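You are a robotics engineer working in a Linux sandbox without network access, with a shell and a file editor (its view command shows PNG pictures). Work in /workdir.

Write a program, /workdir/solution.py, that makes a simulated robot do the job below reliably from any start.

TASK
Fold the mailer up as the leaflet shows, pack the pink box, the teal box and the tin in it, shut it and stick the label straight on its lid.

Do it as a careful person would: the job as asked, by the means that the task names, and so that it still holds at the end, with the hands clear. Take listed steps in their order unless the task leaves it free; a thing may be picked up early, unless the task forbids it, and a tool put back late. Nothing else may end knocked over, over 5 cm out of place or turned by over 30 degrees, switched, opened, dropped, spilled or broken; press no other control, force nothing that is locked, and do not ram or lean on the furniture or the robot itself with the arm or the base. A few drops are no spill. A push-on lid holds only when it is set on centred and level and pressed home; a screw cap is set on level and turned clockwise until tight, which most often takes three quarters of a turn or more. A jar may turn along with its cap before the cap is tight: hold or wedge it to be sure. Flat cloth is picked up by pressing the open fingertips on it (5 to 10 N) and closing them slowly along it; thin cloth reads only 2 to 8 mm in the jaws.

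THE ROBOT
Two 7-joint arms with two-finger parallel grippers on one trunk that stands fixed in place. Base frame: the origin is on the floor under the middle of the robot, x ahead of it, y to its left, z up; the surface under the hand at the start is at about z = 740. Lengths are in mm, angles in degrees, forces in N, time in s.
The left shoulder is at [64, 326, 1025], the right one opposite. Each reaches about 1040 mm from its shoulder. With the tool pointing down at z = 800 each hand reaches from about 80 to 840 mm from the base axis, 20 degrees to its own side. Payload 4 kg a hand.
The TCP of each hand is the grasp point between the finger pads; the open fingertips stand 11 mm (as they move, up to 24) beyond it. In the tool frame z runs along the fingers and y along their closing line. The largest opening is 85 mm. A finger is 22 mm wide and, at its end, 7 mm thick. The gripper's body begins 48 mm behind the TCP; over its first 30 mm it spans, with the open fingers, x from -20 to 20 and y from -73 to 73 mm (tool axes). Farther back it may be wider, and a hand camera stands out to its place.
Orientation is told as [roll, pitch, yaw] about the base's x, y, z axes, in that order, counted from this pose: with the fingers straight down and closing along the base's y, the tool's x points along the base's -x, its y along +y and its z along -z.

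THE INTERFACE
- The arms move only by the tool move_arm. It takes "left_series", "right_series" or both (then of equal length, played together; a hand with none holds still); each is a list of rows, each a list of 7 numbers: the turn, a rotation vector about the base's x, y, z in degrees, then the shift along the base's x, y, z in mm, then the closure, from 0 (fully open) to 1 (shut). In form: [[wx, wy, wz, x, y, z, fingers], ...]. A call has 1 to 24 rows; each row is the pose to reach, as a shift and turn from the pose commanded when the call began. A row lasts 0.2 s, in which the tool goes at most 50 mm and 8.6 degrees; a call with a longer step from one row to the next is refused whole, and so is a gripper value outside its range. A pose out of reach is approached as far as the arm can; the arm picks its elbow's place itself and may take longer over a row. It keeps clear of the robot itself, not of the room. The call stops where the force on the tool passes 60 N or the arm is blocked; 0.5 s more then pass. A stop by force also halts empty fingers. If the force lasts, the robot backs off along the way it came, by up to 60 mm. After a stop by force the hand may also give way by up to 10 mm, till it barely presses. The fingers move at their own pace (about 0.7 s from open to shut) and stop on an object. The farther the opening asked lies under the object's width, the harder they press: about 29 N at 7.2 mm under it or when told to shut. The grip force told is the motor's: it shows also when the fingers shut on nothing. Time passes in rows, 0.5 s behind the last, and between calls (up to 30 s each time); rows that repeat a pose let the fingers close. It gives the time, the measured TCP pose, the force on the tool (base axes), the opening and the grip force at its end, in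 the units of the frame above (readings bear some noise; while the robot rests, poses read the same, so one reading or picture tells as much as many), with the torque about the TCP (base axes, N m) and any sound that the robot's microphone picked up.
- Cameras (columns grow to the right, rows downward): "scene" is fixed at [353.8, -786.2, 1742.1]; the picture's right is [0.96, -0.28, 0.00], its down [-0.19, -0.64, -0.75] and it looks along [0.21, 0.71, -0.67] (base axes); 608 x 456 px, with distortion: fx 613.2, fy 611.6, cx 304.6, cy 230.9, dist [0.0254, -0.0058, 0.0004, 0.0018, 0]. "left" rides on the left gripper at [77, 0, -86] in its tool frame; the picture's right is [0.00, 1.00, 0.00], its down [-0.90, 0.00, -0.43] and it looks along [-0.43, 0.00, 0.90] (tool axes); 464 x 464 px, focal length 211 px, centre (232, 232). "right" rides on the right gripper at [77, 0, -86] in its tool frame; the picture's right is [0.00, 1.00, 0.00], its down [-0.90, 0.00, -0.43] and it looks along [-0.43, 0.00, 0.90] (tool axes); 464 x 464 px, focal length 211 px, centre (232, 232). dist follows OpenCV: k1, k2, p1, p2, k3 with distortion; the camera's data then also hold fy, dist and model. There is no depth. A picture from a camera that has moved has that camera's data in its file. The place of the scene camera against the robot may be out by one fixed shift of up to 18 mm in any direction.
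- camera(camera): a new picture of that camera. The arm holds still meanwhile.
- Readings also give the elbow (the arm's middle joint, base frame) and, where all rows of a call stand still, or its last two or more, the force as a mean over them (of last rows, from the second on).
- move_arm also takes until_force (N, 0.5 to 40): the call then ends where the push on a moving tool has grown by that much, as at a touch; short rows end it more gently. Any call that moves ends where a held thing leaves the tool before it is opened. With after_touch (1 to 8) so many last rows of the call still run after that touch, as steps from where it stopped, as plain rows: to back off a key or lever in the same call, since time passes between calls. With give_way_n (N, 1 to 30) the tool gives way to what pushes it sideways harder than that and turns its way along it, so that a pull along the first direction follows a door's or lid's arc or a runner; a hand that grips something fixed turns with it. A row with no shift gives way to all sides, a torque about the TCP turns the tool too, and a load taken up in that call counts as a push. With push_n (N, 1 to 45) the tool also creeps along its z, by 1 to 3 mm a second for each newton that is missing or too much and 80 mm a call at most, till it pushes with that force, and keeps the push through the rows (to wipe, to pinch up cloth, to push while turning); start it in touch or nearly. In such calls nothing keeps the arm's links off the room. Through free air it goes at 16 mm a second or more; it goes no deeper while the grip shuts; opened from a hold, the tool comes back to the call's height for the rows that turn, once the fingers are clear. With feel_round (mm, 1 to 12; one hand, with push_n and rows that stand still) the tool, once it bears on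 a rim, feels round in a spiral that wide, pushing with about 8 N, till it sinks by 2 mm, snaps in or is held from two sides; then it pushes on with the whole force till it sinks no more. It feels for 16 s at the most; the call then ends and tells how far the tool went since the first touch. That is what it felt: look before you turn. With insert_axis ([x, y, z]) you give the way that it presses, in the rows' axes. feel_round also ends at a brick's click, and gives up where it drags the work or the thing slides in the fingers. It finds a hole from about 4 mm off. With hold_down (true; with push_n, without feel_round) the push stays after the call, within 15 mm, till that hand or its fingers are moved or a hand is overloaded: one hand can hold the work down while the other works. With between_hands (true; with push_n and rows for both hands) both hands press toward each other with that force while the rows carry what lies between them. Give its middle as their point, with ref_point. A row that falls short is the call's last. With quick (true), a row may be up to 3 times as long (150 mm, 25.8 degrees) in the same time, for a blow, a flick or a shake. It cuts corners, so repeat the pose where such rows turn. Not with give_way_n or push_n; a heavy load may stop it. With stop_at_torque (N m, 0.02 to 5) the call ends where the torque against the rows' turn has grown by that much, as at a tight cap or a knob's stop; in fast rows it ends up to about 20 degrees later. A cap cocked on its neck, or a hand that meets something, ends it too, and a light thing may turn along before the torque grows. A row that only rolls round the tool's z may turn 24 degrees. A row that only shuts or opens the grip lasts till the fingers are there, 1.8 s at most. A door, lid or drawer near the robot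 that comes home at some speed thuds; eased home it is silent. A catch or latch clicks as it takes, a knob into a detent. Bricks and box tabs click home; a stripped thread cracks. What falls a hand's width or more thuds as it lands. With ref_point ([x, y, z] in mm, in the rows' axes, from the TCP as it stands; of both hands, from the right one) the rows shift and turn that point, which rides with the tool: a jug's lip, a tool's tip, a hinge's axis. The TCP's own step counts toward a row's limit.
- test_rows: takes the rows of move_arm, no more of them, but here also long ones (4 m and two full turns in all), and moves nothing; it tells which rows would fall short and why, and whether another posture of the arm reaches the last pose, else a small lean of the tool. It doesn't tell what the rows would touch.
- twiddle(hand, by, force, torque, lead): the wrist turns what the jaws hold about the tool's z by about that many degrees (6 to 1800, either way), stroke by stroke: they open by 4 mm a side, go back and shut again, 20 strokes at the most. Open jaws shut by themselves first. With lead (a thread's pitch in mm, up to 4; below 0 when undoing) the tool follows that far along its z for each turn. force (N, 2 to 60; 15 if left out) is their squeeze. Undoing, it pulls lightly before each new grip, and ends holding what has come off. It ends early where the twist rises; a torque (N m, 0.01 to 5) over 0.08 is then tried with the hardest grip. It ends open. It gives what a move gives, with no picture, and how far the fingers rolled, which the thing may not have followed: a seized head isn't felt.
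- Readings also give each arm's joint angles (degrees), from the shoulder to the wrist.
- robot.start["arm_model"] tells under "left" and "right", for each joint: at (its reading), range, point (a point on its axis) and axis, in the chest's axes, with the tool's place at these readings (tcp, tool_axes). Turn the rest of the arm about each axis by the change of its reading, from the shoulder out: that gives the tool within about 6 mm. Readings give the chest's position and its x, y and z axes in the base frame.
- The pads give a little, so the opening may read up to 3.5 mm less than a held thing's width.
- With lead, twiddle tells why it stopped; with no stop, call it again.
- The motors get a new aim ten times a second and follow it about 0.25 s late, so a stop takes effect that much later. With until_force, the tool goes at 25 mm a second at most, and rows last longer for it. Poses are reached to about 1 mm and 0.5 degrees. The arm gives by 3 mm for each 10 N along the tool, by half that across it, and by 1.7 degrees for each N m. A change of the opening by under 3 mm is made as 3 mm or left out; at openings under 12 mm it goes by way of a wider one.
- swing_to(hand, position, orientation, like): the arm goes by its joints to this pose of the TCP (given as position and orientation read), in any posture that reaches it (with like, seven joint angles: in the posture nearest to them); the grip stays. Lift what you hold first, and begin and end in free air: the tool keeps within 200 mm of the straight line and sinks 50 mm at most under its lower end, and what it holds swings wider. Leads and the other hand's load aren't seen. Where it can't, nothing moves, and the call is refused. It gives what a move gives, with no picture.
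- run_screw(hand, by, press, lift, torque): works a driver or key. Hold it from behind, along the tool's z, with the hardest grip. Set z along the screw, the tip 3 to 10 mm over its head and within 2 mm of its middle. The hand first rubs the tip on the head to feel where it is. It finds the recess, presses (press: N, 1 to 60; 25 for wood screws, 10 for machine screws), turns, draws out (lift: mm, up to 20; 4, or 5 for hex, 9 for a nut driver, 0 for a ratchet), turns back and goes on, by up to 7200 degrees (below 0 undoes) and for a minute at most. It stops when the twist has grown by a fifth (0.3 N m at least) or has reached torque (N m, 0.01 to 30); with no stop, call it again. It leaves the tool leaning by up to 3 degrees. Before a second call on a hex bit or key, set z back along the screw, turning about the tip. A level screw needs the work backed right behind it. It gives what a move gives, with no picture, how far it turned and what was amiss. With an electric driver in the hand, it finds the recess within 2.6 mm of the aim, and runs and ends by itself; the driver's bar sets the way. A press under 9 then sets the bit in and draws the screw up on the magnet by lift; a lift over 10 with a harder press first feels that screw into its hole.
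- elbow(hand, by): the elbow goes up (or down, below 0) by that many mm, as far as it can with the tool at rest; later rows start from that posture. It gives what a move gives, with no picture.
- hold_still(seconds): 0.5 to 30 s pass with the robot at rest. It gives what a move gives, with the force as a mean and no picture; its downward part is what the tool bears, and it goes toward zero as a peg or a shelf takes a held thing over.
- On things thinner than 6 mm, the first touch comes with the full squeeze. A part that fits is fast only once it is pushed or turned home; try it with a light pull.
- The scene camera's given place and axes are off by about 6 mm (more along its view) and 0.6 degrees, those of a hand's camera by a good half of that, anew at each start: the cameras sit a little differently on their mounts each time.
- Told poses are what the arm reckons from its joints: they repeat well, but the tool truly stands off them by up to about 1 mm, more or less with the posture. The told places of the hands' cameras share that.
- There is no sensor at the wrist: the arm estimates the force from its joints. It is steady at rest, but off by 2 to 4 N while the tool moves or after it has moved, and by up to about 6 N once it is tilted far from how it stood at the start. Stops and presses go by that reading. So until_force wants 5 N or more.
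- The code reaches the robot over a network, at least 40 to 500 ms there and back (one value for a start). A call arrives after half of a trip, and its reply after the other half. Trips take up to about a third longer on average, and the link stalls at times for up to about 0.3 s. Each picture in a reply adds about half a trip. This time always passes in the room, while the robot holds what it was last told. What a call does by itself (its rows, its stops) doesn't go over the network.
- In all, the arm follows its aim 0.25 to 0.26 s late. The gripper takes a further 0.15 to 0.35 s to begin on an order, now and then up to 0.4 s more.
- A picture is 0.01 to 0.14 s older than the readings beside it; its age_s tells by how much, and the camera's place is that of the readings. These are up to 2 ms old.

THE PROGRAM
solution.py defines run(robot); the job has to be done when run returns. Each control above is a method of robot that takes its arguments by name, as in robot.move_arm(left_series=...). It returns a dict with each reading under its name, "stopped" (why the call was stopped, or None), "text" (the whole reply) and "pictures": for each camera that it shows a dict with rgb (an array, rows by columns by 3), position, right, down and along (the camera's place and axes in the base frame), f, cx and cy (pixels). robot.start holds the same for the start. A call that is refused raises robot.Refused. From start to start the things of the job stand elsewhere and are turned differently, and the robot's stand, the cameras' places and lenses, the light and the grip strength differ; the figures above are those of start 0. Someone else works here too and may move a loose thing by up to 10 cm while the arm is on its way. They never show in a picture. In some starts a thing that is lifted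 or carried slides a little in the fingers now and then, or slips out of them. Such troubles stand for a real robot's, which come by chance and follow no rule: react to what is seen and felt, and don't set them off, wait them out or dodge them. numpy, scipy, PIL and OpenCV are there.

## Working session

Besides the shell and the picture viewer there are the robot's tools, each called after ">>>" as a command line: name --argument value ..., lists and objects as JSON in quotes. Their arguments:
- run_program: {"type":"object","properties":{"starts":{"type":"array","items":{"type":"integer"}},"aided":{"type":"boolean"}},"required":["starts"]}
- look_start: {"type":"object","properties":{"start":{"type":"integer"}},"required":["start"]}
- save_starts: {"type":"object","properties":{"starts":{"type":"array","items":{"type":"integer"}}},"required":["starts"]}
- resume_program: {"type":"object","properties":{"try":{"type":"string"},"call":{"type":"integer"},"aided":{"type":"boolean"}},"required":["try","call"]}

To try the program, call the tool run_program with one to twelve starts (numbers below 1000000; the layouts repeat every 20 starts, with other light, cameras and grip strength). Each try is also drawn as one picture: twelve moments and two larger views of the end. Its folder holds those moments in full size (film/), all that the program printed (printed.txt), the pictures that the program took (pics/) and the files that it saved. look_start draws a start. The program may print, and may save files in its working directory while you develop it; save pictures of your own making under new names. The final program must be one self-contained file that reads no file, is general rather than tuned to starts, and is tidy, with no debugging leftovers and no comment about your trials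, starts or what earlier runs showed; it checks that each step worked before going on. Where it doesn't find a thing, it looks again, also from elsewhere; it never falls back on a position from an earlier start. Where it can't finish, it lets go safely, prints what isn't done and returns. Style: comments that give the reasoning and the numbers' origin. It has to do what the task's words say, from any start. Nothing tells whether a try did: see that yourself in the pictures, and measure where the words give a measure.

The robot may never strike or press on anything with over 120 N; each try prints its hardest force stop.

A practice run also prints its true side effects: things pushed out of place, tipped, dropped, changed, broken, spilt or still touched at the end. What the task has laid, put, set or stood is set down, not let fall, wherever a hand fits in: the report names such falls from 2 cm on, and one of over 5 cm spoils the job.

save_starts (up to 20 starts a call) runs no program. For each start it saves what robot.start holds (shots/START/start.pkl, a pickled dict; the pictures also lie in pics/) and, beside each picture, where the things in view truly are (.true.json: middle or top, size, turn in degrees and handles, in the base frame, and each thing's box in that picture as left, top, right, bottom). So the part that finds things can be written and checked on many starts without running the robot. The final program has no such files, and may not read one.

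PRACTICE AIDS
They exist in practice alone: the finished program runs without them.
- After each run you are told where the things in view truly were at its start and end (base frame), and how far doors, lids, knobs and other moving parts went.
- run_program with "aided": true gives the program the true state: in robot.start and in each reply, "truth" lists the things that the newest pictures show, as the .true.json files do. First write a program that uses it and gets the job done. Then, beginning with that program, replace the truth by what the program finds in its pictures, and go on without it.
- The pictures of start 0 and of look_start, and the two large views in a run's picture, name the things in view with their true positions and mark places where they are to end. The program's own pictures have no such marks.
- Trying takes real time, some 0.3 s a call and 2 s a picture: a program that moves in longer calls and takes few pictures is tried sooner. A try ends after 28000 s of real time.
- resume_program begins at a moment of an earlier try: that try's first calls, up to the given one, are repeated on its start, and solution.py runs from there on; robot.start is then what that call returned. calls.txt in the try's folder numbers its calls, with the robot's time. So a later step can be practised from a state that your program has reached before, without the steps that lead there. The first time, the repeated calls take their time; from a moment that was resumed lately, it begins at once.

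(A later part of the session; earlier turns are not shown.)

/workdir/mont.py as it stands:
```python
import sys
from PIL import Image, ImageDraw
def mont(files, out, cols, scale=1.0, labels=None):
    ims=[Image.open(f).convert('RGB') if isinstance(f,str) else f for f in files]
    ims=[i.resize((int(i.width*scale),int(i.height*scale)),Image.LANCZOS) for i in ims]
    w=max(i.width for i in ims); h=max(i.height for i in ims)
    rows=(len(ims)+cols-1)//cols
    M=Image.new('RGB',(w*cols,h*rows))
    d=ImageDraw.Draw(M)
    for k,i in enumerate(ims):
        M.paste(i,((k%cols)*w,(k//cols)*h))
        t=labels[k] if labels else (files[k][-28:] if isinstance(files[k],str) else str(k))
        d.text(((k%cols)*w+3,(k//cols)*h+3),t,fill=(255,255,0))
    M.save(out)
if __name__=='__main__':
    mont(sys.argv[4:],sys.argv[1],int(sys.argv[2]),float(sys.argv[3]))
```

```bash
cd /workdir; cat src/b_robot.py
```

```text
# ----------------------------------------------------------------------- the robot

CLEAR = 235         # a TCP this high passes over the upright lid, which ends at 188
ROOM = 14           # degrees that every joint should keep from its stops
TOOL_DOWN = np.diag([-1.0, 1.0, -1.0])


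class Arm:
    """The arm's kinematics, to tell beforehand whether a step would run a joint into its stop."""

    def __init__(self, start, name):
        model = start['arm_model'][name]
        chest, axes = np.array(start['chest position']), np.array(start['chest axes'])
        self.rest = np.array(model['at'])
        self.low, self.high = np.array(model['range'], float).T
        self.low[3] += 10   # a nearly straight elbow has no strength and follows poorly
        self.points = np.array(model['point']) @ axes + chest
        self.axes = np.array([unit(a) for a in np.array(model['axis']) @ axes])
        self.tcp = np.array(model['tcp']) @ axes + chest
        self.R = Rotation.from_matrix((np.array(model['tool_axes']) @ axes).T).as_matrix()

    def forward(self, joints):
        R, t = np.eye(3), np.zeros(3)
        points, axes = np.zeros((7, 3)), np.zeros((7, 3))
        for i, change in enumerate(joints - self.rest):
            points[i], axes[i] = R @ self.points[i] + t, R @ self.axes[i]
            R = R @ spin(self.axes[i] * change)
            t = points[i] - R @ self.points[i]
        return R @ self.tcp + t, R @ self.R, points, axes

    def solve(self, joints, pose, rounds=10):
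        """The nearest joint angles that give the pose (damped least squares), or None."""
        for _ in range(rounds):
            p, R, points, axes = self.forward(joints)
            error = np.r_[(pose.p - p) / 300, cv2.Rodrigues(pose.R @ R.T)[0].ravel()]
            if np.abs(error).max() < 2e-3:
                return joints
            J = np.vstack([np.cross(axes, p - points).T / 300, axes.T])
            change = J.T @ np.linalg.solve(J @ J.T + 1e-3 * np.eye(6), error)
            joints = joints + np.degrees(change * min(1, 0.4 / np.abs(change).max()))
        return None

    def room(self, joints, start, poses):
        """The least distance of any joint from a stop on the way; the controller moves alike."""
        least = 90.0
        for pose in rows_through(start, poses, 70, 17):
            joints = self.solve(joints, pose)
            if joints is None:
                return -90.0
            least = min(least, (joints - self.low).min(), (self.high - joints).min())
            if least < -10:
                break
        return least

    def postures(self, pose):
        """Joint angles for the pose: elbow more or less out to its own side, wrist either way."""
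        found = []
        for out in (15, 45, 75):
            for wrist in ((0, 70, -90), (0, 70, 90), (120, -70, 0), (-120, -70, 0)):
                joints = self.solve(np.r_[-0.5 * out, 25 + 0.6 * out, -out, 95, wrist], pose, 40)
                if joints is not None:
                    joints = wrap(joints)
                    inside = min((joints - self.low).min(), (self.high - joints).min()) > 8
                    if inside and not any(np.abs(joints - q).max() < 12 for q in found):
                        found.append(joints)
        return found


class Hand:
    def __init__(self, rig, name, side):
        self.rig, self.name, self.side = rig, name, side
        self.arm = Arm(rig.robot.start, name)
        self.aim = self.pose        # the pose last commanded; rows count from it
        self.mount = np.zeros(6)    # shift and turn of the camera off its told place

    def read(self, what):
        return np.array(self.rig.reading[f'{self.name}_{what}'], float)

    @property
    def gap(self):
        return float(self.read('finger_gap'))

    @property
    def pose(self):
        R = Rotation.from_euler('xyz', self.read('orientation'), degrees=True).as_matrix()
        return Pose(self.read('position'), R @ TOOL_DOWN, min(85.0, self.gap))

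    def go(self, *poses, step=48, turn=8.4, **options):
        return self.rig.play({self: rows_through(self.aim, poses, step, turn)}, **options)

    def room(self, poses):
        return self.arm.room(self.read('joint angles'), self.aim, poses)

    def plans(self, poses, height=CLEAR, back=0):
        """(room, way to the first pose) for turning the short and the long way round."""
        for long_way in (False, True):
            way = hop(self.aim, poses[0], height, back, long_way)
            yield self.room(way + poses[1:]), way

    def way_to(self, poses, height=CLEAR, back=0):
        """A way to the first pose from which the others can be followed; may change posture."""
        for changed in (False, True):
            best = (-np.inf, None)
            for room, way in self.plans(poses, height, back):
                if room >= ROOM:
                    return way
                best = max(best, (room, way), key=lambda plan: plan[0])
            if changed or not self.change_posture(poses, height, back, best[0] + 4):
                break
        if best[0] < 1:
            raise Trouble(f'the {self.name} arm cannot reach')
        return best[1]

    def reach(self, poses, height=CLEAR, back=0):
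        self.go(*self.way_to(poses, height, back))

    def station(self, R):
        """Where the arm changes posture: its wrist before the shoulder, the TCP above everything."""
        wrist = self.arm.points[1] + vec(380, 0, 0)
        wrist[1] = -self.side * 280
        p = wrist + 310 * R[:, 2]
        return Pose(vec(p[0], p[1], TABLE + 330), R, self.aim.gap)

    def better_postures(self, poses, height=CLEAR, back=0):
        """(room, joint angles) at the station, the best first; a short swing counts for a little."""
        station, now = self.station(poses[0].R), self.read('joint angles')
        way = hop(station, poses[0], height, back) + poses[1:]
        rated = [(self.arm.room(q, station, way), q) for q in self.arm.postures(station)]
        return sorted(rated, key=lambda r: np.abs(r[1] - now).max() / 30 - min(r[0], 30))

    def change_posture(self, poses, height, back, needed):
        choices = [q for room, q in self.better_postures(poses, height, back) if room > max(needed, 1)]
        if choices:
            self.go(self.aim.above(300))
        return any(self.swing(self.station(poses[0].R), joints) for joints in choices)

    def swing(self, pose, joints):
        angles = Rotation.from_matrix(pose.R @ TOOL_DOWN).as_euler('xyz', degrees=True)
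        try:
            self.rig.reading = self.rig.robot.swing_to(
                hand=self.name, position=pose.p.tolist(), orientation=angles.tolist(),
                like=joints.tolist())
        except self.rig.robot.Refused:
            return False
        self.aim = self.pose.opened(self.aim.gap)
        return True

    def picture(self):
        return View(self.rig.robot.camera(camera=self.name)['pictures'][self.name], self)


class Rig:
    def __init__(self, robot):
        self.robot, self.reading = robot, robot.start
        self.hands = {LEFT: Hand(self, 'left', LEFT), RIGHT: Hand(self, 'right', RIGHT)}
        self.clicks = 0

    def together(self, poses_of, step=48, turn=8.4):
        """Move both hands at once; `poses_of` gives the poses for a side."""
        return self.play({hand: rows_through(hand.aim, poses_of(side), step, turn)
                          for side, hand in self.hands.items()})

    def pause(self, seconds):
        self.reading = self.robot.hold_still(seconds=seconds)

    def play(self, rows, carrying=False, **options):
        """Send the rows, 24 to a call. Returns whether `until_force` ended them at a touch."""
        length = max(map(len, rows.values()))
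        rows = {hand: r + r[-1:] * (length - len(r)) for hand, r in rows.items()}
        while any(rows.values()):
            series = {f'{hand.name}_series':
                      [[*spin_of(row.R @ hand.aim.R.T).tolist(), *(row.p - hand.aim.p).tolist(),
                        float(1 - row.gap / 85)] for row in r[:24]] for hand, r in rows.items()}
            try:
                self.reading = self.robot.move_arm(**series, **options)
            except self.robot.Refused as refusal:
                raise Trouble(f'a move was refused: {refusal}')
            stopped, short = self.reading['stopped'], 'out of reach' in self.reading['text']
            self.clicks += 'click' in str(self.reading.get('heard'))
            if not (stopped or short):
                for hand, r in rows.items():
                    hand.aim, rows[hand] = r[:24][-1], r[24:]
                continue
            row = int(stopped.split('row ')[1].split()[0]) if 'row ' in (stopped or '') else 1
            for hand, r in rows.items():
                hand.aim = hand.pose.opened(r[min(row, len(r)) - 1].gap)
            if stopped and 'left the tool' in stopped and not carrying:
                # Card that slides out between two fingers counts as let go; that is no fault.
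                rows = {hand: rows_through(hand.aim, r[row - 1:]) for hand, r in rows.items()}
                return self.play(rows, **options)
            if stopped and 'until_force' in options and 'left the tool' not in stopped:
                return True
            raise Trouble(stopped or 'a pose was out of reach')
        return False
```

```bash
cd /workdir; cat src/d_fold.py
```

```text
# ------------------------------------------------------------ working on the card
#
# A crease springs back to about 0.6 of the angle it was bent to, so every wall and flap
# is bent far past its place. The blank weighs next to nothing: while one hand bends, the
# other holds. The arm gives about 0.4 mm for each newton, so a pose that lies 5 mm inside
# the card presses on it with 10 to 15 N.

def viewpoint(box, side, heading):
    """Above one end of the box, the box in the part of the picture that the fingers leave free."""
    p = box.at((side * 130, -45, 255))
    camera = vec(cos(heading), sin(heading), 0)
    fingers = unit(box.at((0, 10, 20)) - 45 * camera - p)
    return Pose(p, spin(lean_and_heading(tool(fingers, camera))[0]) @ upright(heading), 60)


def and_away(box, side, poses):
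    """The poses and the way back to the viewpoint, for judging a step's reach as a whole."""
    return poses + hop(poses[-1], viewpoint(box, side, lean_and_heading(poses[-1].R)[1]), CLEAR)


def check_grip(hand, low, high, what):
    if not low <= hand.gap <= high:
        raise Trouble(f'the {hand.name} hand missed {what} (its jaws read {hand.gap:.1f} mm)')


def bend_wall(rig, box, wall):
    """Bend the front or back wall up by its left ear, the only edge that can be got at."""
    left, right = rig.hands[LEFT], rig.hands[RIGHT]

    def hold(z, x=45, y=-20):
        return box.tip((x, y, 4.5 + z), leaning(RIGHT, 8, 0, X))

    def at_ear_tip(out, z):
        return box.pad((-133 - out, wall * 69, z), leaning(LEFT, 7, 0, wall * Y), 51, -X)

    def lifting(angle):
        # The pad presses 5 mm into the 43 mm long ear's end and takes it along by friction.
        return at_ear_tip(38 * cos(angle) - 43, 38 * sin(angle) + min(3, 0.3 * angle))

    def on_ear(angle, ear=0, gap=0, out=0, sink=0):
        along = vec(0, wall * cos(angle), sin(angle))
        across = -X * cos(ear) + vec(0, -wall * sin(angle), cos(angle)) * sin(ear)
        point = vec(-90 - out, wall * 49.5, 1.5 - sink) + 17 * across + 21 * along
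        return box.tip(point, pinching(along, across, 68), gap)

    lift = sweep(lifting, 0, 80, step=5)
    regrip = hop(at_ear_tip(-30, 58), on_ear(0, 80, 76, out=4), 70, back=35)
    # The ear is straightened as the wall rises, which keeps the wrist off the table.
    rise = sweep(on_ear, (0, 80), (5, 65), (35, 45), (65, 20), (85, 0))
    over = sweep(lambda angle: on_ear(angle, sink=1), 85, 124)
    loose = on_ear(72, gap=17)
    leave = sweep(on_ear, 124, 72) + [loose] * 4

    right.reach(and_away(box, RIGHT, [hold(10), hold(70)]))
    right.go(hold(-9), step=6)
    left.reach(and_away(box, LEFT, [at_ear_tip(8, 8)] + lift + regrip + rise + over + leave))
    left.go(at_ear_tip(7, 0), at_ear_tip(-5, 0), step=3)
    left.go(*lift, at_ear_tip(-30, 58), step=10)
    left.go(*regrip, *[on_ear(0, 80)] * 4)
    check_grip(left, 1.6, 4.6, 'the ear')
    left.go(*rise)
    right.go(hold(70), hold(120, 215, -35))
    left.go(*over, *over[-1:] * 8, *leave, loose.backed(60).raised(10), step=15)


def crease_wall(rig, box, wall, standing):
    """Lay a wall that stands at an angle over onto the floor panel, so that it stays upright."""
    left, right = rig.hands[LEFT], rig.hands[RIGHT]
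    start = min(standing - 10, 75)

    def face(angle, radius, off):
        return (wall * (49.5 + radius * cos(angle) + 1.5 * sin(angle) + off),
                1.5 + radius * sin(angle) - 1.5 * cos(angle))

    if wall == BACK:
        def hold(z):
            return box.tip((-162, 0, 5.3 + z), leaning(LEFT, 12, 0, -X))

        def push(angle, x=-30, radius=43, out=8, back=8, off=0):
            return box.tip((x, *face(angle, radius, off)), leaning(RIGHT, out, -back, Y), spot=-11 * X)

        # The lid stands on this wall: sweep it over by its top first, then slide down to the wall.
        swept = ([push(start, 40, 172, 35, 0, off=25)]
                 + sweep(lambda angle: push(angle, 40, 172, 35, 0), start, 130, step=5)
                 + sweep(push, (130, 40, 172, 35, 0), (132, -30, 43, 8, 8), step=10))
        clear = push(80, 40, 120, 35, 0, off=40)
        back, press = 0, 15
    else:
        def hold(z):
            return box.tip((-35, 18, 5 + z), leaning(LEFT, 20, 12))

        def push(angle, off=0):
            return box.tip((45, *face(angle, 42, off + 7)), leaning(RIGHT, 8, 12, X)).raised(1)

        swept = [push(start, off=25)] + sweep(push, start, 132, step=5)
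        clear = push(80, off=40).raised(40)
        back, press = 70, 13

    def flatten(angle):
        return push(angle).raised(-np.interp(angle, (100, 124, 132, 150, 161), (1, 2, 3, 9, 12)))

    down, up = sweep(flatten, 132, 163, step=3), sweep(flatten, 163, 100, step=4) + [clear]
    left.reach(and_away(box, LEFT, [hold(10), hold(10).backed(back)]), back=back)
    left.go(hold(-press), step=6)
    right.reach(and_away(box, RIGHT, swept + down + up))
    right.go(*swept, *down)
    rig.pause(6)    # the crease creeps under load
    right.go(*up, step=15)
    left.go(hold(10).backed(80))


def wall_grip(box, side, z, gap=0):
    return box.tip((side * 35, -49.5, z), leaning(side, 12, 0, side * X), gap)


def take_front_wall(rig, box, side, then=()):
    """Pinch the front wall low down: that fixes the box and can carry it."""
    hand = rig.hands[side]
    hand.reach(and_away(box, side, [wall_grip(box, side, 70, 30), wall_grip(box, side, 16, 30), *then]))
    hand.go(wall_grip(box, side, 16, 30), *[wall_grip(box, side, 16)] * 5, step=15)
    check_grip(hand, 1.6, 4.6, 'the front wall')
    return hand


def leave_front_wall(hand, box):
    side = hand.side
    hand.go(wall_grip(box, side, 16), *[wall_grip(box, side, 16, 26)] * 4, wall_grip(box, side, 100, 26),
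            step=20)


def ear_push(box, side, wall, angle, radius=None, off=0):
    """The shut fingertips behind an ear; the edge of theirs that bears changes as the ear turns."""
    if radius is None:
        radius = np.interp(angle, (0, 70, 90, 110, 150), (30, 33, 27, 25, 32))
    x = 95.4 + radius * cos(angle) + 1.5 * sin(angle)
    inward = radius * sin(angle) - 1.5 * cos(angle) - off + np.interp(angle, (70, 110), (-11, 11))
    front = np.interp(angle, (0, 80), (0, 18)) if wall == BACK else 0   # keeps the hand off the lid
    return box.tip((side * x, wall * (49.5 - inward), 13), leaning(side, 40, front))


def fold_ears(rig, box, side):
    hand = rig.hands[side]
    for wall in (BACK, FRONT):
        def push(angle):
            return ear_push(box, side, wall, angle)

        behind = ear_push(box, side, wall, 0, 26, 38)
        inward, outward = sweep(push, 0, 152, step=8), sweep(push, 152, 55, step=10)
        hand.reach(and_away(box, side, [behind] + inward + [rolling(box, side, 61, 23, 0)]),
                   CLEAR if wall == BACK else 90, back=70)
        hand.go(push(0), *inward, step=10)
        rig.pause(3)
        hand.go(*outward, outward[-1].backed(80), step=20)


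def scoop_side(rig, box, side):
    """Tip the box so that a finger gets under the flat side flap, and stand the flap up."""
    hand, holder = rig.hands[side], rig.hands[-side]

    def tipped(angle):
        return wall_grip(box.hinged(vec(0, 51, 0), -angle * X), -side, 15)

    def finger(out, z):
        return box.pad((side * (93.5 + out), -32, z), leaning(side, 40, 0), 51, side * X)

    def lifting(angle):
        return finger(86 * cos(angle), 7 + 86 * sin(angle) - 6 * min(1, angle / 45))

    holder.go(*sweep(tipped, 0, 12, step=3))
    hand.reach([finger(112, 20), lifting(88)], 90)
    hand.go(finger(112, 7), finger(86, 7), *sweep(lifting, 0, 20, step=5), step=6)
    holder.go(*sweep(tipped, 12, 0, step=3), wall_grip(box, -side, 12))
    hand.go(*sweep(lifting, 20, 88, step=5), finger(20, 90), finger(50, 130), step=12)


def rolling(box, side, x, z, out, gap=58):
    return box.pad((side * x, -2, z + 1), leaning(side, out, 5), gap, -side * X)


def roll_side(rig, box, side):
    """Roll the side flap over the ears, squeeze it into a double wall and press its tab home."""
    hand = rig.hands[side]

    def behind(angle):
        return rolling(box, side, 99.7 + 92 * cos(angle) + 1.5 * sin(angle),
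                       92 * sin(angle) - 1.5 * cos(angle) - 1.5, 25)

    def on_top(z):
        return box.tip((side * 90, 0, z), leaning(side, 0, 6))

    # The inner finger leads the flap's end up, over and down; the outer one arrives outside.
    up = [behind(angle) for angle in (33, 42, 52, 62, 72, 82, 90)]
    over = [rolling(box, side, *key) for key in ((80, 88, 25), (64, 77, 25), (57, 67, 22), (57, 56, 18),
                                                 (58, 46, 12), (60, 36, 6), (61, 23, 0))]
    hand.reach(and_away(box, side, [rolling(box, side, 200, 46, 25)] + up + over), 130)
    hand.go(*up, step=8)
    hand.go(*over, *[over[-1].opened(38)] * 3, *[over[-1].opened(0)] * 5, step=6, turn=4)
    caught = hand.gap
    hand.go(*[over[-1].opened(34)] * 5, rolling(box, side, 73, 90, 0, 34))
    if not 7 <= caught <= 12:   # outer wall, ears and inner wall are 3 mm each
        raise Trouble(f'the inner wall was not caught (the jaws read {caught:.1f} mm)')
    hand.go(*[on_top(90)] * 4, on_top(60))
    hand.go(*[on_top(44)] * 3, step=3)
    hand.go(on_top(90))


def bend_wings(rig, box):
    """Pinch both wings of the upright lid and swing them in, one hand holding for the other."""
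    def on_wing(side, angle, gap=0):
        along = vec(side * cos(angle), -sin(angle), 0)
        return box.tip(vec(side * 82, 50.5, 106) + 20 * along, pinching(along, Z, 55, -1), gap)

    def swung(side, *angles):
        return sweep(lambda angle: on_wing(side, angle), *angles)

    for side, hand in rig.hands.items():
        hand.reach(and_away(box, side, [on_wing(side, 0, 34)] + swung(side, 0, 132, 68)), back=50)
    rig.together(lambda side: [on_wing(side, 0)] * 5)
    for hand in rig.hands.values():
        check_grip(hand, 1.6, 4.6, 'a wing')
    for side in (RIGHT, LEFT):
        rig.hands[side].go(*swung(side, 0, 132), *[on_wing(side, 132)] * 8, *swung(side, 132, 68))
    rig.together(lambda side: [on_wing(side, 68, 17)] * 4 + [on_wing(side, 68, 17).backed(70)])


def crease_wings(rig, box):
    """Slide the jaws over lid and wing and squeeze the wing flat: then it rests past square."""
    def astride(side, x, gap, behind=54.5, z=104):
        return box.tip((side * x, behind - gap / 2, z), leaning(side, 35, 0, side * X), gap)

    for side, hand in rig.hands.items():
        hand.reach(and_away(box, side, [astride(side, 130, 28), astride(side, 68, 28)]), back=40)
    rig.together(lambda side: [astride(side, 68, 28)], step=6)
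    rig.together(lambda side: [astride(side, 68, 20)] * 3 + [astride(side, 68, 13, 53)] * 3
                 + [astride(side, 68, 8, 52).opened(3)] * 13)
    rig.together(lambda side: [astride(side, 68, 16)] * 3 + [astride(side, 68, 28)] * 3
                 + [astride(side, 130, 28)], step=8)
    rig.together(lambda side: [astride(side, 175, 28, z=170)])


def on_side_wall(box, side, z):
    return box.tip((side * 98.5, -8, 50 + z), leaning(side, 30, 0, side * X), 47)


def hold_side_wall(rig, box, side=LEFT):
    """Press on the top of a side wall, outside of the lid's way."""
    hand = rig.hands[side]
    hand.reach(and_away(box, side, [on_side_wall(box, side, 8)]), back=60)
    hand.go(*[on_side_wall(box, side, -7)] * 3, step=4)
    return hand


def bend_tuck(rig, box):
    """Bend the tuck flap only so far that it keeps the spring that later holds the lid down."""
    hand = rig.hands[RIGHT]

    def on_tuck(angle, gap=0):
        along = vec(0, -sin(angle), cos(angle))
        return box.tip(vec(15, 51.5, 146) + 20 * along, pinching(along, X, 40, -1), gap)

    bend, unbend = sweep(on_tuck, 0, 100, step=5), sweep(on_tuck, 100, 48)
    hand.reach(and_away(box, RIGHT, [on_tuck(0, 34)] + bend + unbend), 250, back=50)
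    hand.go(*[on_tuck(0)] * 5)
    check_grip(hand, 1.6, 4.6, 'the tuck flap')
    hand.go(*bend, *bend[-1:] * 10, *unbend, *[on_tuck(48, 17)] * 4, on_tuck(48, 17).backed(60))


def shut_lid(rig, box):
    """Hold lid and tuck flap in a V between the jaws and lead the flap in behind the front wall."""
    hand = rig.hands[RIGHT]

    def on_lid(angle, along, off):
        return vec(20, 49.5 - along * cos(angle) + off * sin(angle),
                   50.6 + along * sin(angle) + off * cos(angle))

    def jaws(point, pitch, gap, finger):
        toward = finger * vec(0, sin(pitch), cos(pitch))
        return box.pad(point, leaning(RIGHT, 12, 90 - pitch, X), gap, toward, ahead=2.3)

    def in_vee(angle):
        # The lower pad bears on the flap, which is bent to 130 degrees, 26 mm from its crease.
        point = on_lid(angle, 95.5 + 26 * cos(130) + 1.5 * sin(130), 1.5 * cos(130) - 26 * sin(130))
        return jaws(point, angle + np.interp(angle, (15, 45, 88.5), (35, 25, 0)), 24, -1)

    def on_top(angle, pitch=80, gap=46, off=1.5):
        return jaws(on_lid(angle, 69.5, off), pitch, gap, 1)

    down = [jaws(vec(20, 31, z), 88.5, 24, -1) for z in (195, 165, 150)] + [in_vee(88.5)]
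    swing = sweep(in_vee, 88.5, 15, step=4)
    # With the flap's end behind the wall, the lower finger steps out and the upper one presses on.
    let_in = sweep(on_top, (15, 50, 24), (13, 80, 46), step=5)
    hand.reach(and_away(box, RIGHT, down + swing + let_in), 250)
    hand.go(*down, step=5)
    hand.go(*swing)
    hand.go(*let_in)
    hand.go(on_top(6), *[on_top(0, off=-1)] * 3, *[on_top(0, off=-6)] * 8, on_top(10), step=3)
    hand.go(on_top(0, off=90))
```

```bash
cd /workdir; cat vis0.py; cat fake2.py; cat t6.py; ls runs | tail -60 | tr '\n' ' '; ls shots/18 shots/18/pics; cat shots/18/pics/*scene.true.json | head -c 3000
```

```text
import json, numpy as np, cv2
from PIL import Image
def load(path):
    c=json.load(open(path+'.json'))
    for k in ('position','right','down','along'): c[k]=np.array(c[k],float)
    c['rgb']=np.array(Image.open(path+'.png').convert('RGB'))
    return c
def ray(c,u,v):
    x=(u-c['cx'])/c['f']; y=(v-c['cy'])/c.get('fy',c['f'])
    d=c['along']+x*c['right']+y*c['down']; return d/np.linalg.norm(d)
def hit(c,u,v,z):
    d=ray(c,u,v); return c['position']+d*(z-c['position'][2])/d[2]
def tri(obs):
    A=np.zeros((3,3)); b=np.zeros(3)
    for c,u,v in obs:
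        d=ray(c,u,v); M=np.eye(3)-np.outer(d,d); A+=M; b+=M@c['position']
    return np.linalg.solve(A,b)
def proj(c,P):
    d=np.asarray(P,float)-c['position']; z=d@c['along']; x=d@c['right']/z; y=d@c['down']/z
    if 'dist' in c:
        k1,k2,p1,p2,k3=c['dist']; r2=x*x+y*y; f=1+k1*r2+k2*r2*r2+k3*r2**3
        x,y=x*f+2*p1*x*y+p2*(r2+2*x*x), y*f+p1*(r2+2*y*y)+2*p2*x*y
    return np.stack([c['cx']+c['f']*x,c['cy']+c.get('fy',c['f'])*y],-1),z
def warp(c,o,ex,ey,w,h):
    X,Y=np.meshgrid(np.arange(w),np.arange(h))
    P=np.asarray(o,float)+X[...,None]*np.asarray(ex,float)+Y[...,None]*np.asarray(ey,float)
    uv,z=proj(c,P)
    return cv2.remap(c['rgb'],uv[...,0].astype(np.float32),uv[...,1].astype(np.float32),cv2.INTER_CUBIC)
"""Kinematic stand-in for the robot: checks row limits and reach only."""
import pickle, numpy as np
from scipy.spatial.transform import Rotation as Rot
def loadsrc(*parts):
    g={}; exec(compile(''.join(open(f'/workdir/src/{p}.py').read() for p in parts),'src','exec'),g); return g
class Refused(Exception): pass
class Fake:
    Refused=Refused
    def __init__(s,g,start=18,q=None):
        s.g_=g; s.start=pickle.load(open(f'/workdir/shots/{start}/start.pkl','rb')); s.A={h:g['Arm'](s.start,h) for h in ('left','right')}
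        s.q={h:np.array(s.start[h+'_joint angles'],float) for h in s.A}; s.gap={h:85 for h in s.A}; s.t=0; s.calls=0; s.log=[]; s.swings=[]; s.tag=''
        if q: s.q.update({h:np.array(v,float) for h,v in q.items()})
        s.P={h:s.A[h].forward(s.q[h])[:2] for h in s.A}; s.start={**s.start,**s.rep()}
    def rep(s,text=''):
        d={'t':s.t,'stopped':None,'text':text,'truth':[],'pictures':{}}
        for h in s.A:
            p,R=s.P[h]; d.update({h+'_position':p.tolist(),h+'_orientation':Rot.from_matrix(R@s.g_['TOOL_DOWN']).as_euler('xyz',degrees=True).tolist(),h+'_contact_force':[0,0,0],h+'_finger_gap':s.gap[h],h+'_grasp_force':0,h+'_joint angles':s.q[h].tolist()})
        s.calls+=1; return d
    def move_arm(s,left_series=None,right_series=None,**kw):
        txt=''
        for h,rows in (('left',left_series),('right',right_series)):
            if not rows: continue
            assert len(rows)<=24; p0,R0=s.P[h]; pp,Rp=p0,R0; A=s.A[h]
            for i,r in enumerate(rows):
                p=p0+r[3:6]; R=Rot.from_rotvec(np.radians(r[:3])).as_matrix()@R0
                rv=Rot.from_matrix(R@Rp.T).as_rotvec(degrees=True); roll=np.linalg.norm(np.cross(rv,Rp[:,2]))<0.05 and np.linalg.norm(p-pp)<0.05
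                assert np.linalg.norm(p-pp)<=50 and np.linalg.norm(rv)<=(24 if roll else 8.6) and 0<=r[6]<=1,'row too long'
                q=A.solve(s.q[h],s.g_['Pose'](p,R,0),25); pp,Rp=p,R
                m=-99 if q is None else min((q-A.low).min(),(A.high-q).min())
                if q is not None: s.q[h]=q
                s.log.append((s.tag,h,p,R,85*(1-r[6]),s.q[h],m))
            s.P[h]=(p,R); s.gap[h]=85*(1-r[6])
        s.t+=0.2*len(left_series or right_series)+0.9; return s.rep(txt)
    def swing_to(s,hand,position,orientation,like=None):
        R=Rot.from_euler('xyz',orientation,degrees=True).as_matrix()@s.g_['TOOL_DOWN']; s.swings.append((s.tag,hand[0],s.q[hand].round().astype(int).tolist(),np.round(like).astype(int).tolist()))
        s.q[hand]=s.A[hand].solve(np.array(like),s.g_['Pose'](np.array(position),R,0),40)
        s.P[hand]=(np.array(position),R); s.t+=7; return s.rep()
    def hold_still(s,seconds): s.t+=seconds; return s.rep()
    def camera(s,camera): s.t+=0.5; return {'pictures':{camera:None},'truth':[]}
import sys,time,numpy as np
from fake2 import *
g=loadsrc('a_base','b_robot','d_fold'); globals().update({k:v for k,v in g.items() if k[0]!='_'})
g['check_grip']=lambda *a:None
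def seq(x,y,out,x2=None,verbose=True):
    f=Fake(g); box=Frame.on_table(x,y,-90); q={}
    for s,h in ((-1,'left'),(1,'right')):
        q[h]=f.A[h].solve(np.r_[-0.5*out,25+0.6*out,-out,95,0,70,0],Pose(vec(480,-s*250,1070),upright(0),0),60)
    f=Fake(g,q=q); rig=Rig(f)
    def look(sides=(-1,1)):
        rig.play({rig.hands[s]:rows_through(rig.hands[s].aim,hop(rig.hands[s].aim,viewpoint(box,s,lean_and_heading(rig.hands[s].aim.R)[1]),235)) for s in sides})
    def do(tag,fn,*a,lk=(-1,1)):
        f.tag=tag
        try: r=fn(rig,box,*a)
        except Trouble as e:
            r=None
            if 'caught' not in str(e): print('   TROUBLE',tag,e)
        if lk: look(lk)
        return r
    look()
    for w in (1,-1):
        do(f'bend{w}',bend_wall,w); do(f'crease{w}',crease_wall,w,67)
    for s in (-1,1):
        h=do(f'take{s}',take_front_wall,-s,lk=(s,)); do(f'ears{s}',fold_ears,s,lk=()); do(f'scoop{s}',scoop_side,s,lk=()); do(f'roll{s}',roll_side,s,lk=()); leave_front_wall(h,box); look()
    if x2: do('slide',slide_box,Frame.on_table(x2,y,-90),lk=()); box=Frame.on_table(x2,y,-90); look()
    do('wings',bend_wings); do('wings2',crease_wings); do('side',hold_side_wall,lk=(1,)); do('tuck',bend_tuck,lk=(1,)); do('shut',shut_lid)
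    m={}
    for l in f.log: m[l[0]]=min(m.get(l[0],99),l[6])
    print(x,y,out,'t',round(f.t),'calls',f.calls,'low',{k:round(v) for k,v in m.items() if v<14})
    for s in f.swings: print('   swing',*s)
    return f
if __name__=='__main__':
    for out in (30,50,70):
        t=time.time(); seq(555,0,out); print(time.time()-t)
    for x,y in ((470,60),(555,110),(555,-70),(590,0)): seq(x,y,50)
002_start0 003_start0 004_start0 005_start18 006_start18 007_start18 008_start18 009_start18 010_start18 011_start18 012_start18 013_start18 014_start18 015_start18 016_start18 017_start18 018_start9 019_start18 020_start18 021_start18 022_start18 023_start18 024_start18 025_start18 026_start18 027_start18 028_start18 029_start18 030_start18 031_start18 032_start18 033_start18 034_start18 035_start18 036_start18 037_start18 038_start18 039_start18 040_start18 041_start18 042_start18 043_start18 044_start18 045_start18 046_start18 047_start18 048_start18 049_start18 050_start18 051_start18 shots/18:
pics
start.pkl

shots/18/pics:
000_left.json
000_left.png
000_left.true.json
000_right.json
000_right.png
000_right.true.json
000_scene.json
000_scene.png
000_scene.true.json
{"time_s": 0.0, "things": [{"name": "mailer", "centre": [630.0, -2.0, 741.0], "size": [186.0, 99.0, 3.0], "yaw": -86.0, "tilt": 0, "foot_top_z": [740.0, 743.0], "box": [262, 229, 309, 283]}, {"name": "pink box", "centre": [584.0, 373.0, 752.0], "size": [42.0, 42.0, 24.0], "yaw": -131.0, "tilt": 0, "foot_top_z": [740.0, 764.0], "box": [273, 382, 309, 421]}, {"name": "mailer inside", "top": [634.0, -2.0, 743.0], "size": [142.0, 72.0], "yaw": -86.0}, {"name": "teal box", "centre": [775.0, 326.0, 752.0], "size": [42.0, 42.0, 24.0], "yaw": -16.0, "tilt": 0, "foot_top_z": [740.0, 764.0], "box": [167, 353, 201, 387]}, {"name":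 "tin", "centre": [676.0, 306.0, 750.0], "size": [44.0, 44.0, 21.0], "yaw": -158.0, "tilt": 0, "foot_top_z": [740.0, 761.0], "box": [230, 351, 255, 377]}, {"name": "label", "centre": [673.0, -331.0, 816.0], "size": [76.0, 60.0, 0.0], "yaw": -74.0, "tilt": 0, "foot_top_z": [815.0, 816.0], "box": [270, 149, 296, 165]}, {"name": "mailer right front ear", "centre": [565.0, -118.0, 741.0], "handles": [[570.0, -134.0, 741.0]], "moves": "turns", "axis": [-1.0, -0.07, 0.0], "pivot": [562.0, -97.0, 741.0], "now": -0.0, "shut_open": [90.0, 0.0], "box": [309, 220, 326, 231]}, {"name": "mailer left inner wall", "centre": [618.0, 170.0, 741.0], "handles": [[617.0, 186.0, 741.0]], "moves": "turns", "axis": [1.0, 0.07, 0.0], "pivot": [620.0, 146.0, 741.0], "now": 0.0, "shut_open": [90.0, 0.0], "box": [261, 302, 307, 322]}, {"name": "mailer left front ear", "centre": [550.0, 103.0, 741.0], "handles": [[552.0, 120.0, 741.0]], "moves": "turns", "axis": [1.0, 0.07, 0.0], "pivot": [549.0, 82.0, 741.0], "now": -0.0, "shut_open": [90.0, 0.0], "box": [309, 282, 330, 298]}, {"name": "mailer left wall top", "centre": [620.0, 143.0, 741.0], "moves": "turns", "axis": [1.0, 0.07, 0.0], "pivot": [620.0, 140.0, 741.0], "now": 0.0, "shut_open": [90.0, 0.0], "box": [262, 300, 307, 302]}, {"name": "mailer front wall", "centre": [556.0, -7.0, 741.0], "moves": "turns", "axis": [-0.07, 1.0, 0.0], "pivot": [581.0, -6.0, 741.0], "now": 0.0, "shut_open": [90.0, 0.0], "box": [308, 230, 331, 283]}, {"name": "mailer left outer wall", "centre": [622.0, 115.0, 741.0], "moves": "turns", "axis": [1.0, 0.07, 0.0], "pivot": [623.0, 91.0, 741.0], "now": -0.0, "shut_open": [90.0, 0.0], "box": [259, 283, 309, 301]}, {"name": "mailer right outer wall", "centre": [638.0, -120.0, 741.0], "moves": "turns", "axis": [-1.0, -0.07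, 0.0], "pivot": [636.0, -95.0, 741.0], "now": -0.0, "shut_open": [90.0, 0.0], "box": [267, 218, 308, 229]}, {"name": "mailer right wall top", "centre": [640.0, -148.0, 741.0], "moves": "turns", "axis": [-1.0, -0.07, 0.0], "pivot": [640.0, -144.0, 741.0], "now": 0.0, "shut_open": [90.0, 0.0], "box": [270, 216, 306, 218]}, {"name": "mailer right inner wall", "centre": [642.0, -175.0, 741.0], "handles": [[643.0, -191.0, 741.0]], "moves": "turns", "axis": [-1.0, -0.07, 0.0], "pivot": [640.0, -151.0, 741.0], "now": 0.0, "shut_open": [90.0, 0.0], "box": [270, 205, 306,
```

```bash
cd /workdir; grep -n "^def \|^class " lib0.py; sed -n '/^def pack/,/^def [a-z]*(/p' lib0.py | head -60; cat exp/e41.py; sed -n '/^def tilep/,/^def [a-z]*(/p' lib0.py
```

```text
5:def rpy2R(o): return Rot.from_euler('xyz', o, degrees=True).as_matrix() @ R0
6:def R2rpy(R): return Rot.from_matrix(R @ R0.T).as_euler('xyz', degrees=True)
7:def rot(axis, deg):
9:def Rz(d): return rot([0,0,1],d)
10:def unit(v): v=np.asarray(v,float); return v/np.linalg.norm(v)
11:def V(*a): return np.array(a,float)
13:class Bot:
69:def campose(eye,target,up=(0,0,1)):
74:def tool(z,x):
76:def S(d): return np.sin(np.radians(d))
77:def C(d): return np.cos(np.radians(d))
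78:def tipz(g):
81:class Frame:
87:def truth(b,rep=None):
92:def st(b,tag,M=None,hs=('left','right')):
105:def trueM(b):
109:def pinchR(d,a,phi,camside=1):
113:def FWpinch(M,s,th,x=40,r=18,phi=40,g=1.0,dz=0,dn=0):
116:def holdR(s,lean=45): return tool([-s*S(lean),0,-C(lean)],[-s,0,0])
117:def hold(M,s,x,y,press,g=0.12,lean=45): return M.tip((s*x,y,3+11*S(lean)-press),holdR(s,lean),g)
118:def wait(n): return [(None,)]*n
119:def arc(f,a0,a1,step=6): return [f(a) for a in np.linspace(a0,a1,max(1,int(np.ceil(abs(a1-a0)/step)))+1)[1:]]
121:def split(h,p,R):
128:def join(tl,psi): return Rot.from_rotvec(tl).as_matrix()@tool([0,0,-1],[C(psi),S(psi),0])
129:def turnpath(h,a,w):
133:def travel(b,h,w,z=860,back=0):
139:def flift(b,h,M,P,n,L,pen,amax,g=0.4,tilt=7,cam=1,trace=(),off_=True):
150:def wallpinch(M,hinge,u,a,th,x,r,phi,g,dn=0,cam=1):
154:def FWp(M,s,th,x,r,phi,g=1,dz=0,**k): return wallpinch(M,(0,-49.5,1.5+dz),(0,-1,0),(s,0,0),th,x,r,phi,g,**k)
155:def home(b):
158:def IWp(M,s,th,y=0,r=26,phi=0,g=1,cam=1,dz=0): return wallpinch(M,(s*149.3,0,1.5+dz),(s,0,0),(0,-1,0),th,-y,r,phi,g,cam=cam)
159:def wallaxes(f,th):
162:def earp(M,s,f,th,be,e,r,phi,g=1,dz=0,dx=0):
165:def grab_floor(b,s,M,x,y,press=15):
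169:def leave_floor(b,s,M,x,y):
172:def lerp(f,a,b,step=6):
175:def BWp(M,s,th,x,r,phi,g=1,dy=0,dz=0,**k): return wallpinch(M,(0,49.5+dy,1.5+dz),(0,1,0),(s,0,0),th,x,r,phi,g,**k)
176:def vhold(M,s,x,y,z,lean=8): return M.tip((x,y,3+11*S(lean)+z),tool([-s*S(lean),0,-C(lean)],[s,0,0]),1)
177:def vgrab(b,s,M,x,y,press=9):
181:def vleave(b,s,M,x,y):
183:def Wp(M,s,f,th,x,r,phi,g=1,dz=0,**k): return wallpinch(M,(0,f*49.5,1.5+dz),(0,f,0),(s,0,0),th,x,r,phi,g,**k)
184:def raise_wall(b,M,f,lift=True):
201:def park(b,h,x=(1,0,0),force=False):
206:def ears(b,M,s,th=(73,70)):
216:def rollpose(M,s,u,z,lam,w=34,y=-4,tilt=15):
221:def owpush(b,M,s,th0=33):
227:def owlift(b,M,s):
239:def presspose(M,s,u,y,z,w,tau,lean=10):
242:def pushpose(M,f,th,down,x=30,r=37,back=0):
245:def raise_wall2(b,M,f,lift=True,holds=(2,)):
269:def pushpose(M,f,th,down=0,x=-30,r=37,back=0,side=8):
272:def raise_wall2(b,M,f,lift=True,holds=(2,)):
304:def leanR(s,out,front,x=(0,-1,0)):
307:def fhold(M,s,z,x=55,y=-3,out=12,front=6): return M.tip((s*x,y,3+2+z),leanR(s,out,front),1)
308:def fgrab(b,M,s,press=13,**k):
310:def bwpush(M,th,down=0,x=-30,r=43,back=0,side=8,lean=8):
313:def fwpush(M,th,down=0,x=45,r=42,back=0):
316:def raise_wall2(b,M,f,lift=True,hold=6):
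347:def ears2(b,M,s,hold=3):
360:def owlift(b,M,s):
371:def rollpose(M,s,u,z,lam,w=58,y=-2,tilt=5):
374:def roll(b,M,s):
385:def click(b,M,s):
388:def wingp(M,s,ga,w=20,g=1,phi=55,y0=50.5,back=0):
391:def wings(b,M,gmax=130,hold=3):
400:def tuckp(M,y,z,w=50,lam=5):
402:def tuck(b,M,hold=20):
410:def shut(b,M):
422:def wallhold(M,s,z,w,y=-8): return M.tip((s*90,y,z),leanR(s,0,8),1-w/85)
423:def wallgrab(b,M,s):
426:def wallleave(b,M,s):
428:def owlift(b,M,s,dz=-1,pen=5):
441:def tilted(M,rho):
443:def fwhold(M,s,z,w,x=35): return M.tip((s*x,-49.5,z),leanR(s,12,0,(s,0,0)),1-w/85)
444:def fwgrab(b,M,s):
447:def fwleave(b,M,s):
449:def scoop(b,M,s,rho=12):
462:def roll(b,M,s):
470:def slide(b,M,M2,s=-1):
473:def pack(b,M,name,xy,offs):
482:def wings(b,M,gmax=132):
489:def sidehold(M,s,z): return M.tip((s*98.5,-8,50+z),leanR(s,30,0),0.45)
490:def sidegrab(b,M,s=-1):
492:def tuckpinch(M,th,g=1,back=0,y0=51.5):
494:def tuck1(b,M,top=100):
499:def lidpt(al,l,dn=0): return V(0,49.5-l*C(al)+dn*S(al),50.6+l*S(al)+dn*C(al))
500:def vpose(M,pt,eps,w,finger,x=20,lam=12):
503:def vgrip(M,al,th,ka,rho=22,w=24):
505:def shut(b,M):
520:def sidehold(M,s,z): return M.tip((s*98.5,-8,50+z),leanR(s,30,0,(s,0,0)),0.45)
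521:def wing2p(M,s,x,w,z=104,yb=54.5,g=None): return M.tip((s*x,yb-w/2,z),leanR(s,35,0,(s,0,0)),1-(w if g is None else g)/85)
522:def wings2(b,M,hold=2):
529:def shut(b,M,th=130,rho=26,ain=15):
543:def labp(F,x,y,z,w,eps=20,yaw=0,cam=-1):
545:def labst(b,tag,F,rep=None):
548:def tilep(F,c,psi,a,w,d=12,cam=1,X=31,back=0,z0=75.5,dn=0,y0=-10):
551:def labst(b,tag,F,rep=None,h='right'):
def pack(b,M,name,xy,offs):
    h='left'; t=ITEMS[name]; c=V(*t['centre']); yaw=(t['yaw']-M.yaw-20+45)%90-45+M.yaw+20 if name!='tin' else M.yaw+20
    I=Frame([c[0],c[1],740],yaw); R=leanR(-1,0,12)
    G=lambda z,w,F=I,o=V(0,0,0):F.tip(o+V(0,-offs,11+z),R,1-w/85,(0,0,tipz(1-42/85)-tipz(1-w/85)))
    o=V(*xy,3); put=[G(110,30,M,o),G(55,30,M,o),G(0,30,M,o)]
    approach(b,h,[G(50,66),G(0,66),G(110,30),G(110,30,M,V(-230,-10,0))]+put,z=860)
    b.go(h,G(0,66),step=20); b.go(h,G(0,30),*wait(4)); print(name,b.last['left_finger_gap'],b.last['left_grasp_force'])
    b.go(h,G(110,30),G(110,30,M,V(-230,-10,0)),put[0],put[1]); b.go(h,put[2],step=10); st(b,'put',M,[h])
    b.go(h,G(0,52,M,o),*wait(3),G(90,52,M,o),step=20); b.pic(h); t=truth(b,b.rep).get(name); print('  at',t and (M.inv(t['centre']),t['yaw']-M.yaw,t['tilt'])); b.go(h,G(110,52,M,V(-230,-10,0)))
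def wings(b,M,gmax=132):
def run(robot):
    HIDE.update('lOW lWT lIW rOW rWT rIW lFE lBE rFE rBE'.split())
    b=Bot(robot); M=Frame([610,-2,740],-88); L=Frame([673,-331,740],-74)
    b.go('left',sidehold(M,-1,5),sidehold(M,-1,120)); park(b,'right',(1,0,0)); b.go('right',(V(450,-520,1050),))
    h='left'; c=-1; psi=30; cam=-1
    P=lambda a,w=0,F=L,**k:tilep(F,c,psi,a,w,cam=cam,**k)
    T=Frame(M.p(19,1.5,0),M.yaw); Q=lambda a,z,w=0,**k:P(a,w,T,z0=53+z,**k)
    approach(b,h,[P(25,24,back=40),P(25),P(68),P(68,d=70),Q(30,50),Q(30,0)],z=930)
    b.go(h,P(25,24,dn=-2),step=8); b.pic(h); labst(b,'at',L,b.rep,h)
    b.go(h,P(25),*wait(4)); labst(b,'shut',L,h=h)
    b.go(h,*arc(P,25,68,5)); labst(b,'68',L,h=h); F0=b.force(h)
    for d in (3,5,6.5,8,9.5,11,14):
        b.go(h,P(68,d=12+d),step=3); labst(b,'up%s'%d,L,h=h)
        if d>3 and np.linalg.norm(b.force(h)-F0)<4: break
    else: return
    b.go(h,P(68,d=85),step=20); labst(b,'free',L,h=h)
    b.go(h,Q(68,90),Q(30,50)); b.pic(h); labst(b,'over',T,b.rep,h)
    o='right'; H=lambda z:T.tip((22,16,55+z),leanR(1,30,-5,(1,0,0)),1)
    approach(b,o,[H(90),H(-5)],z=930); b.pic(o); labst(b,'over',T,b.rep,h)
    dy=lambda z:40-np.sqrt(1600-z*z)
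    b.go(h,Q(30,24,y0=-10+dy(20)),*[Q(30,z,y0=-10+dy(z)) for z in (20,16,12,8,5)],step=4); b.pic(o); labst(b,'down',T,b.rep,h)
    b.go(o,H(10)); b.go(o,H(-6),*wait(3),step=4); st(b,'press',T)
    b.go(h,Q(30,5,10,dn=5),*wait(4)); b.pic(h); labst(b,'open',T,b.rep,h)
    for k in (3,6,10,16,40): b.go(h,Q(30,5,10,dn=5,back=k),step=3); labst(b,'back%d'%k,T,h=h)
    b.pic(h); b.go(h,Q(45,60,10,back=40)); b.go(o,H(90)); b.pic(o); labst(b,'end',T,b.rep,h); st(b,'',M,[])
def tilep(F,c,psi,a,w,d=12,cam=1,X=31,back=0,z0=75.5,dn=0,y0=-10):
    Ra=rot([1,0,0],-a); R=Ra@Rz(c*psi)@tool([0,1,0],[cam,0,0])
    return F.tip(V(c*X,y0,z0)+Ra@V(0,-d,dn)-R[:,2]*back,R,1-w/85)
def labst(b,tag,F,rep=None,h='right'):
```

```bash
cd /workdir; python3 mont.py v/m1.png 4 0.62 shots/{0,1,2,3,4,5,6,7,8,9,10,11,12,13,14,15,16,17,18,19}/pics/000_scene.png; ls runs/043_start18 runs/043_start18/pics | head -40; ls runs/*/pics/*.png | wc -l; ls runs/*/pics/*.true.json | wc -l
```

```text
runs/043_start18:
calls.txt
film
film.png
pics
printed.txt
solution.py

runs/043_start18/pics:
271_scene.json
271_scene.png
287_right.json
287_right.png
215
0ls: cannot access 'runs/*/pics/*.true.json': No such file or directory
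```

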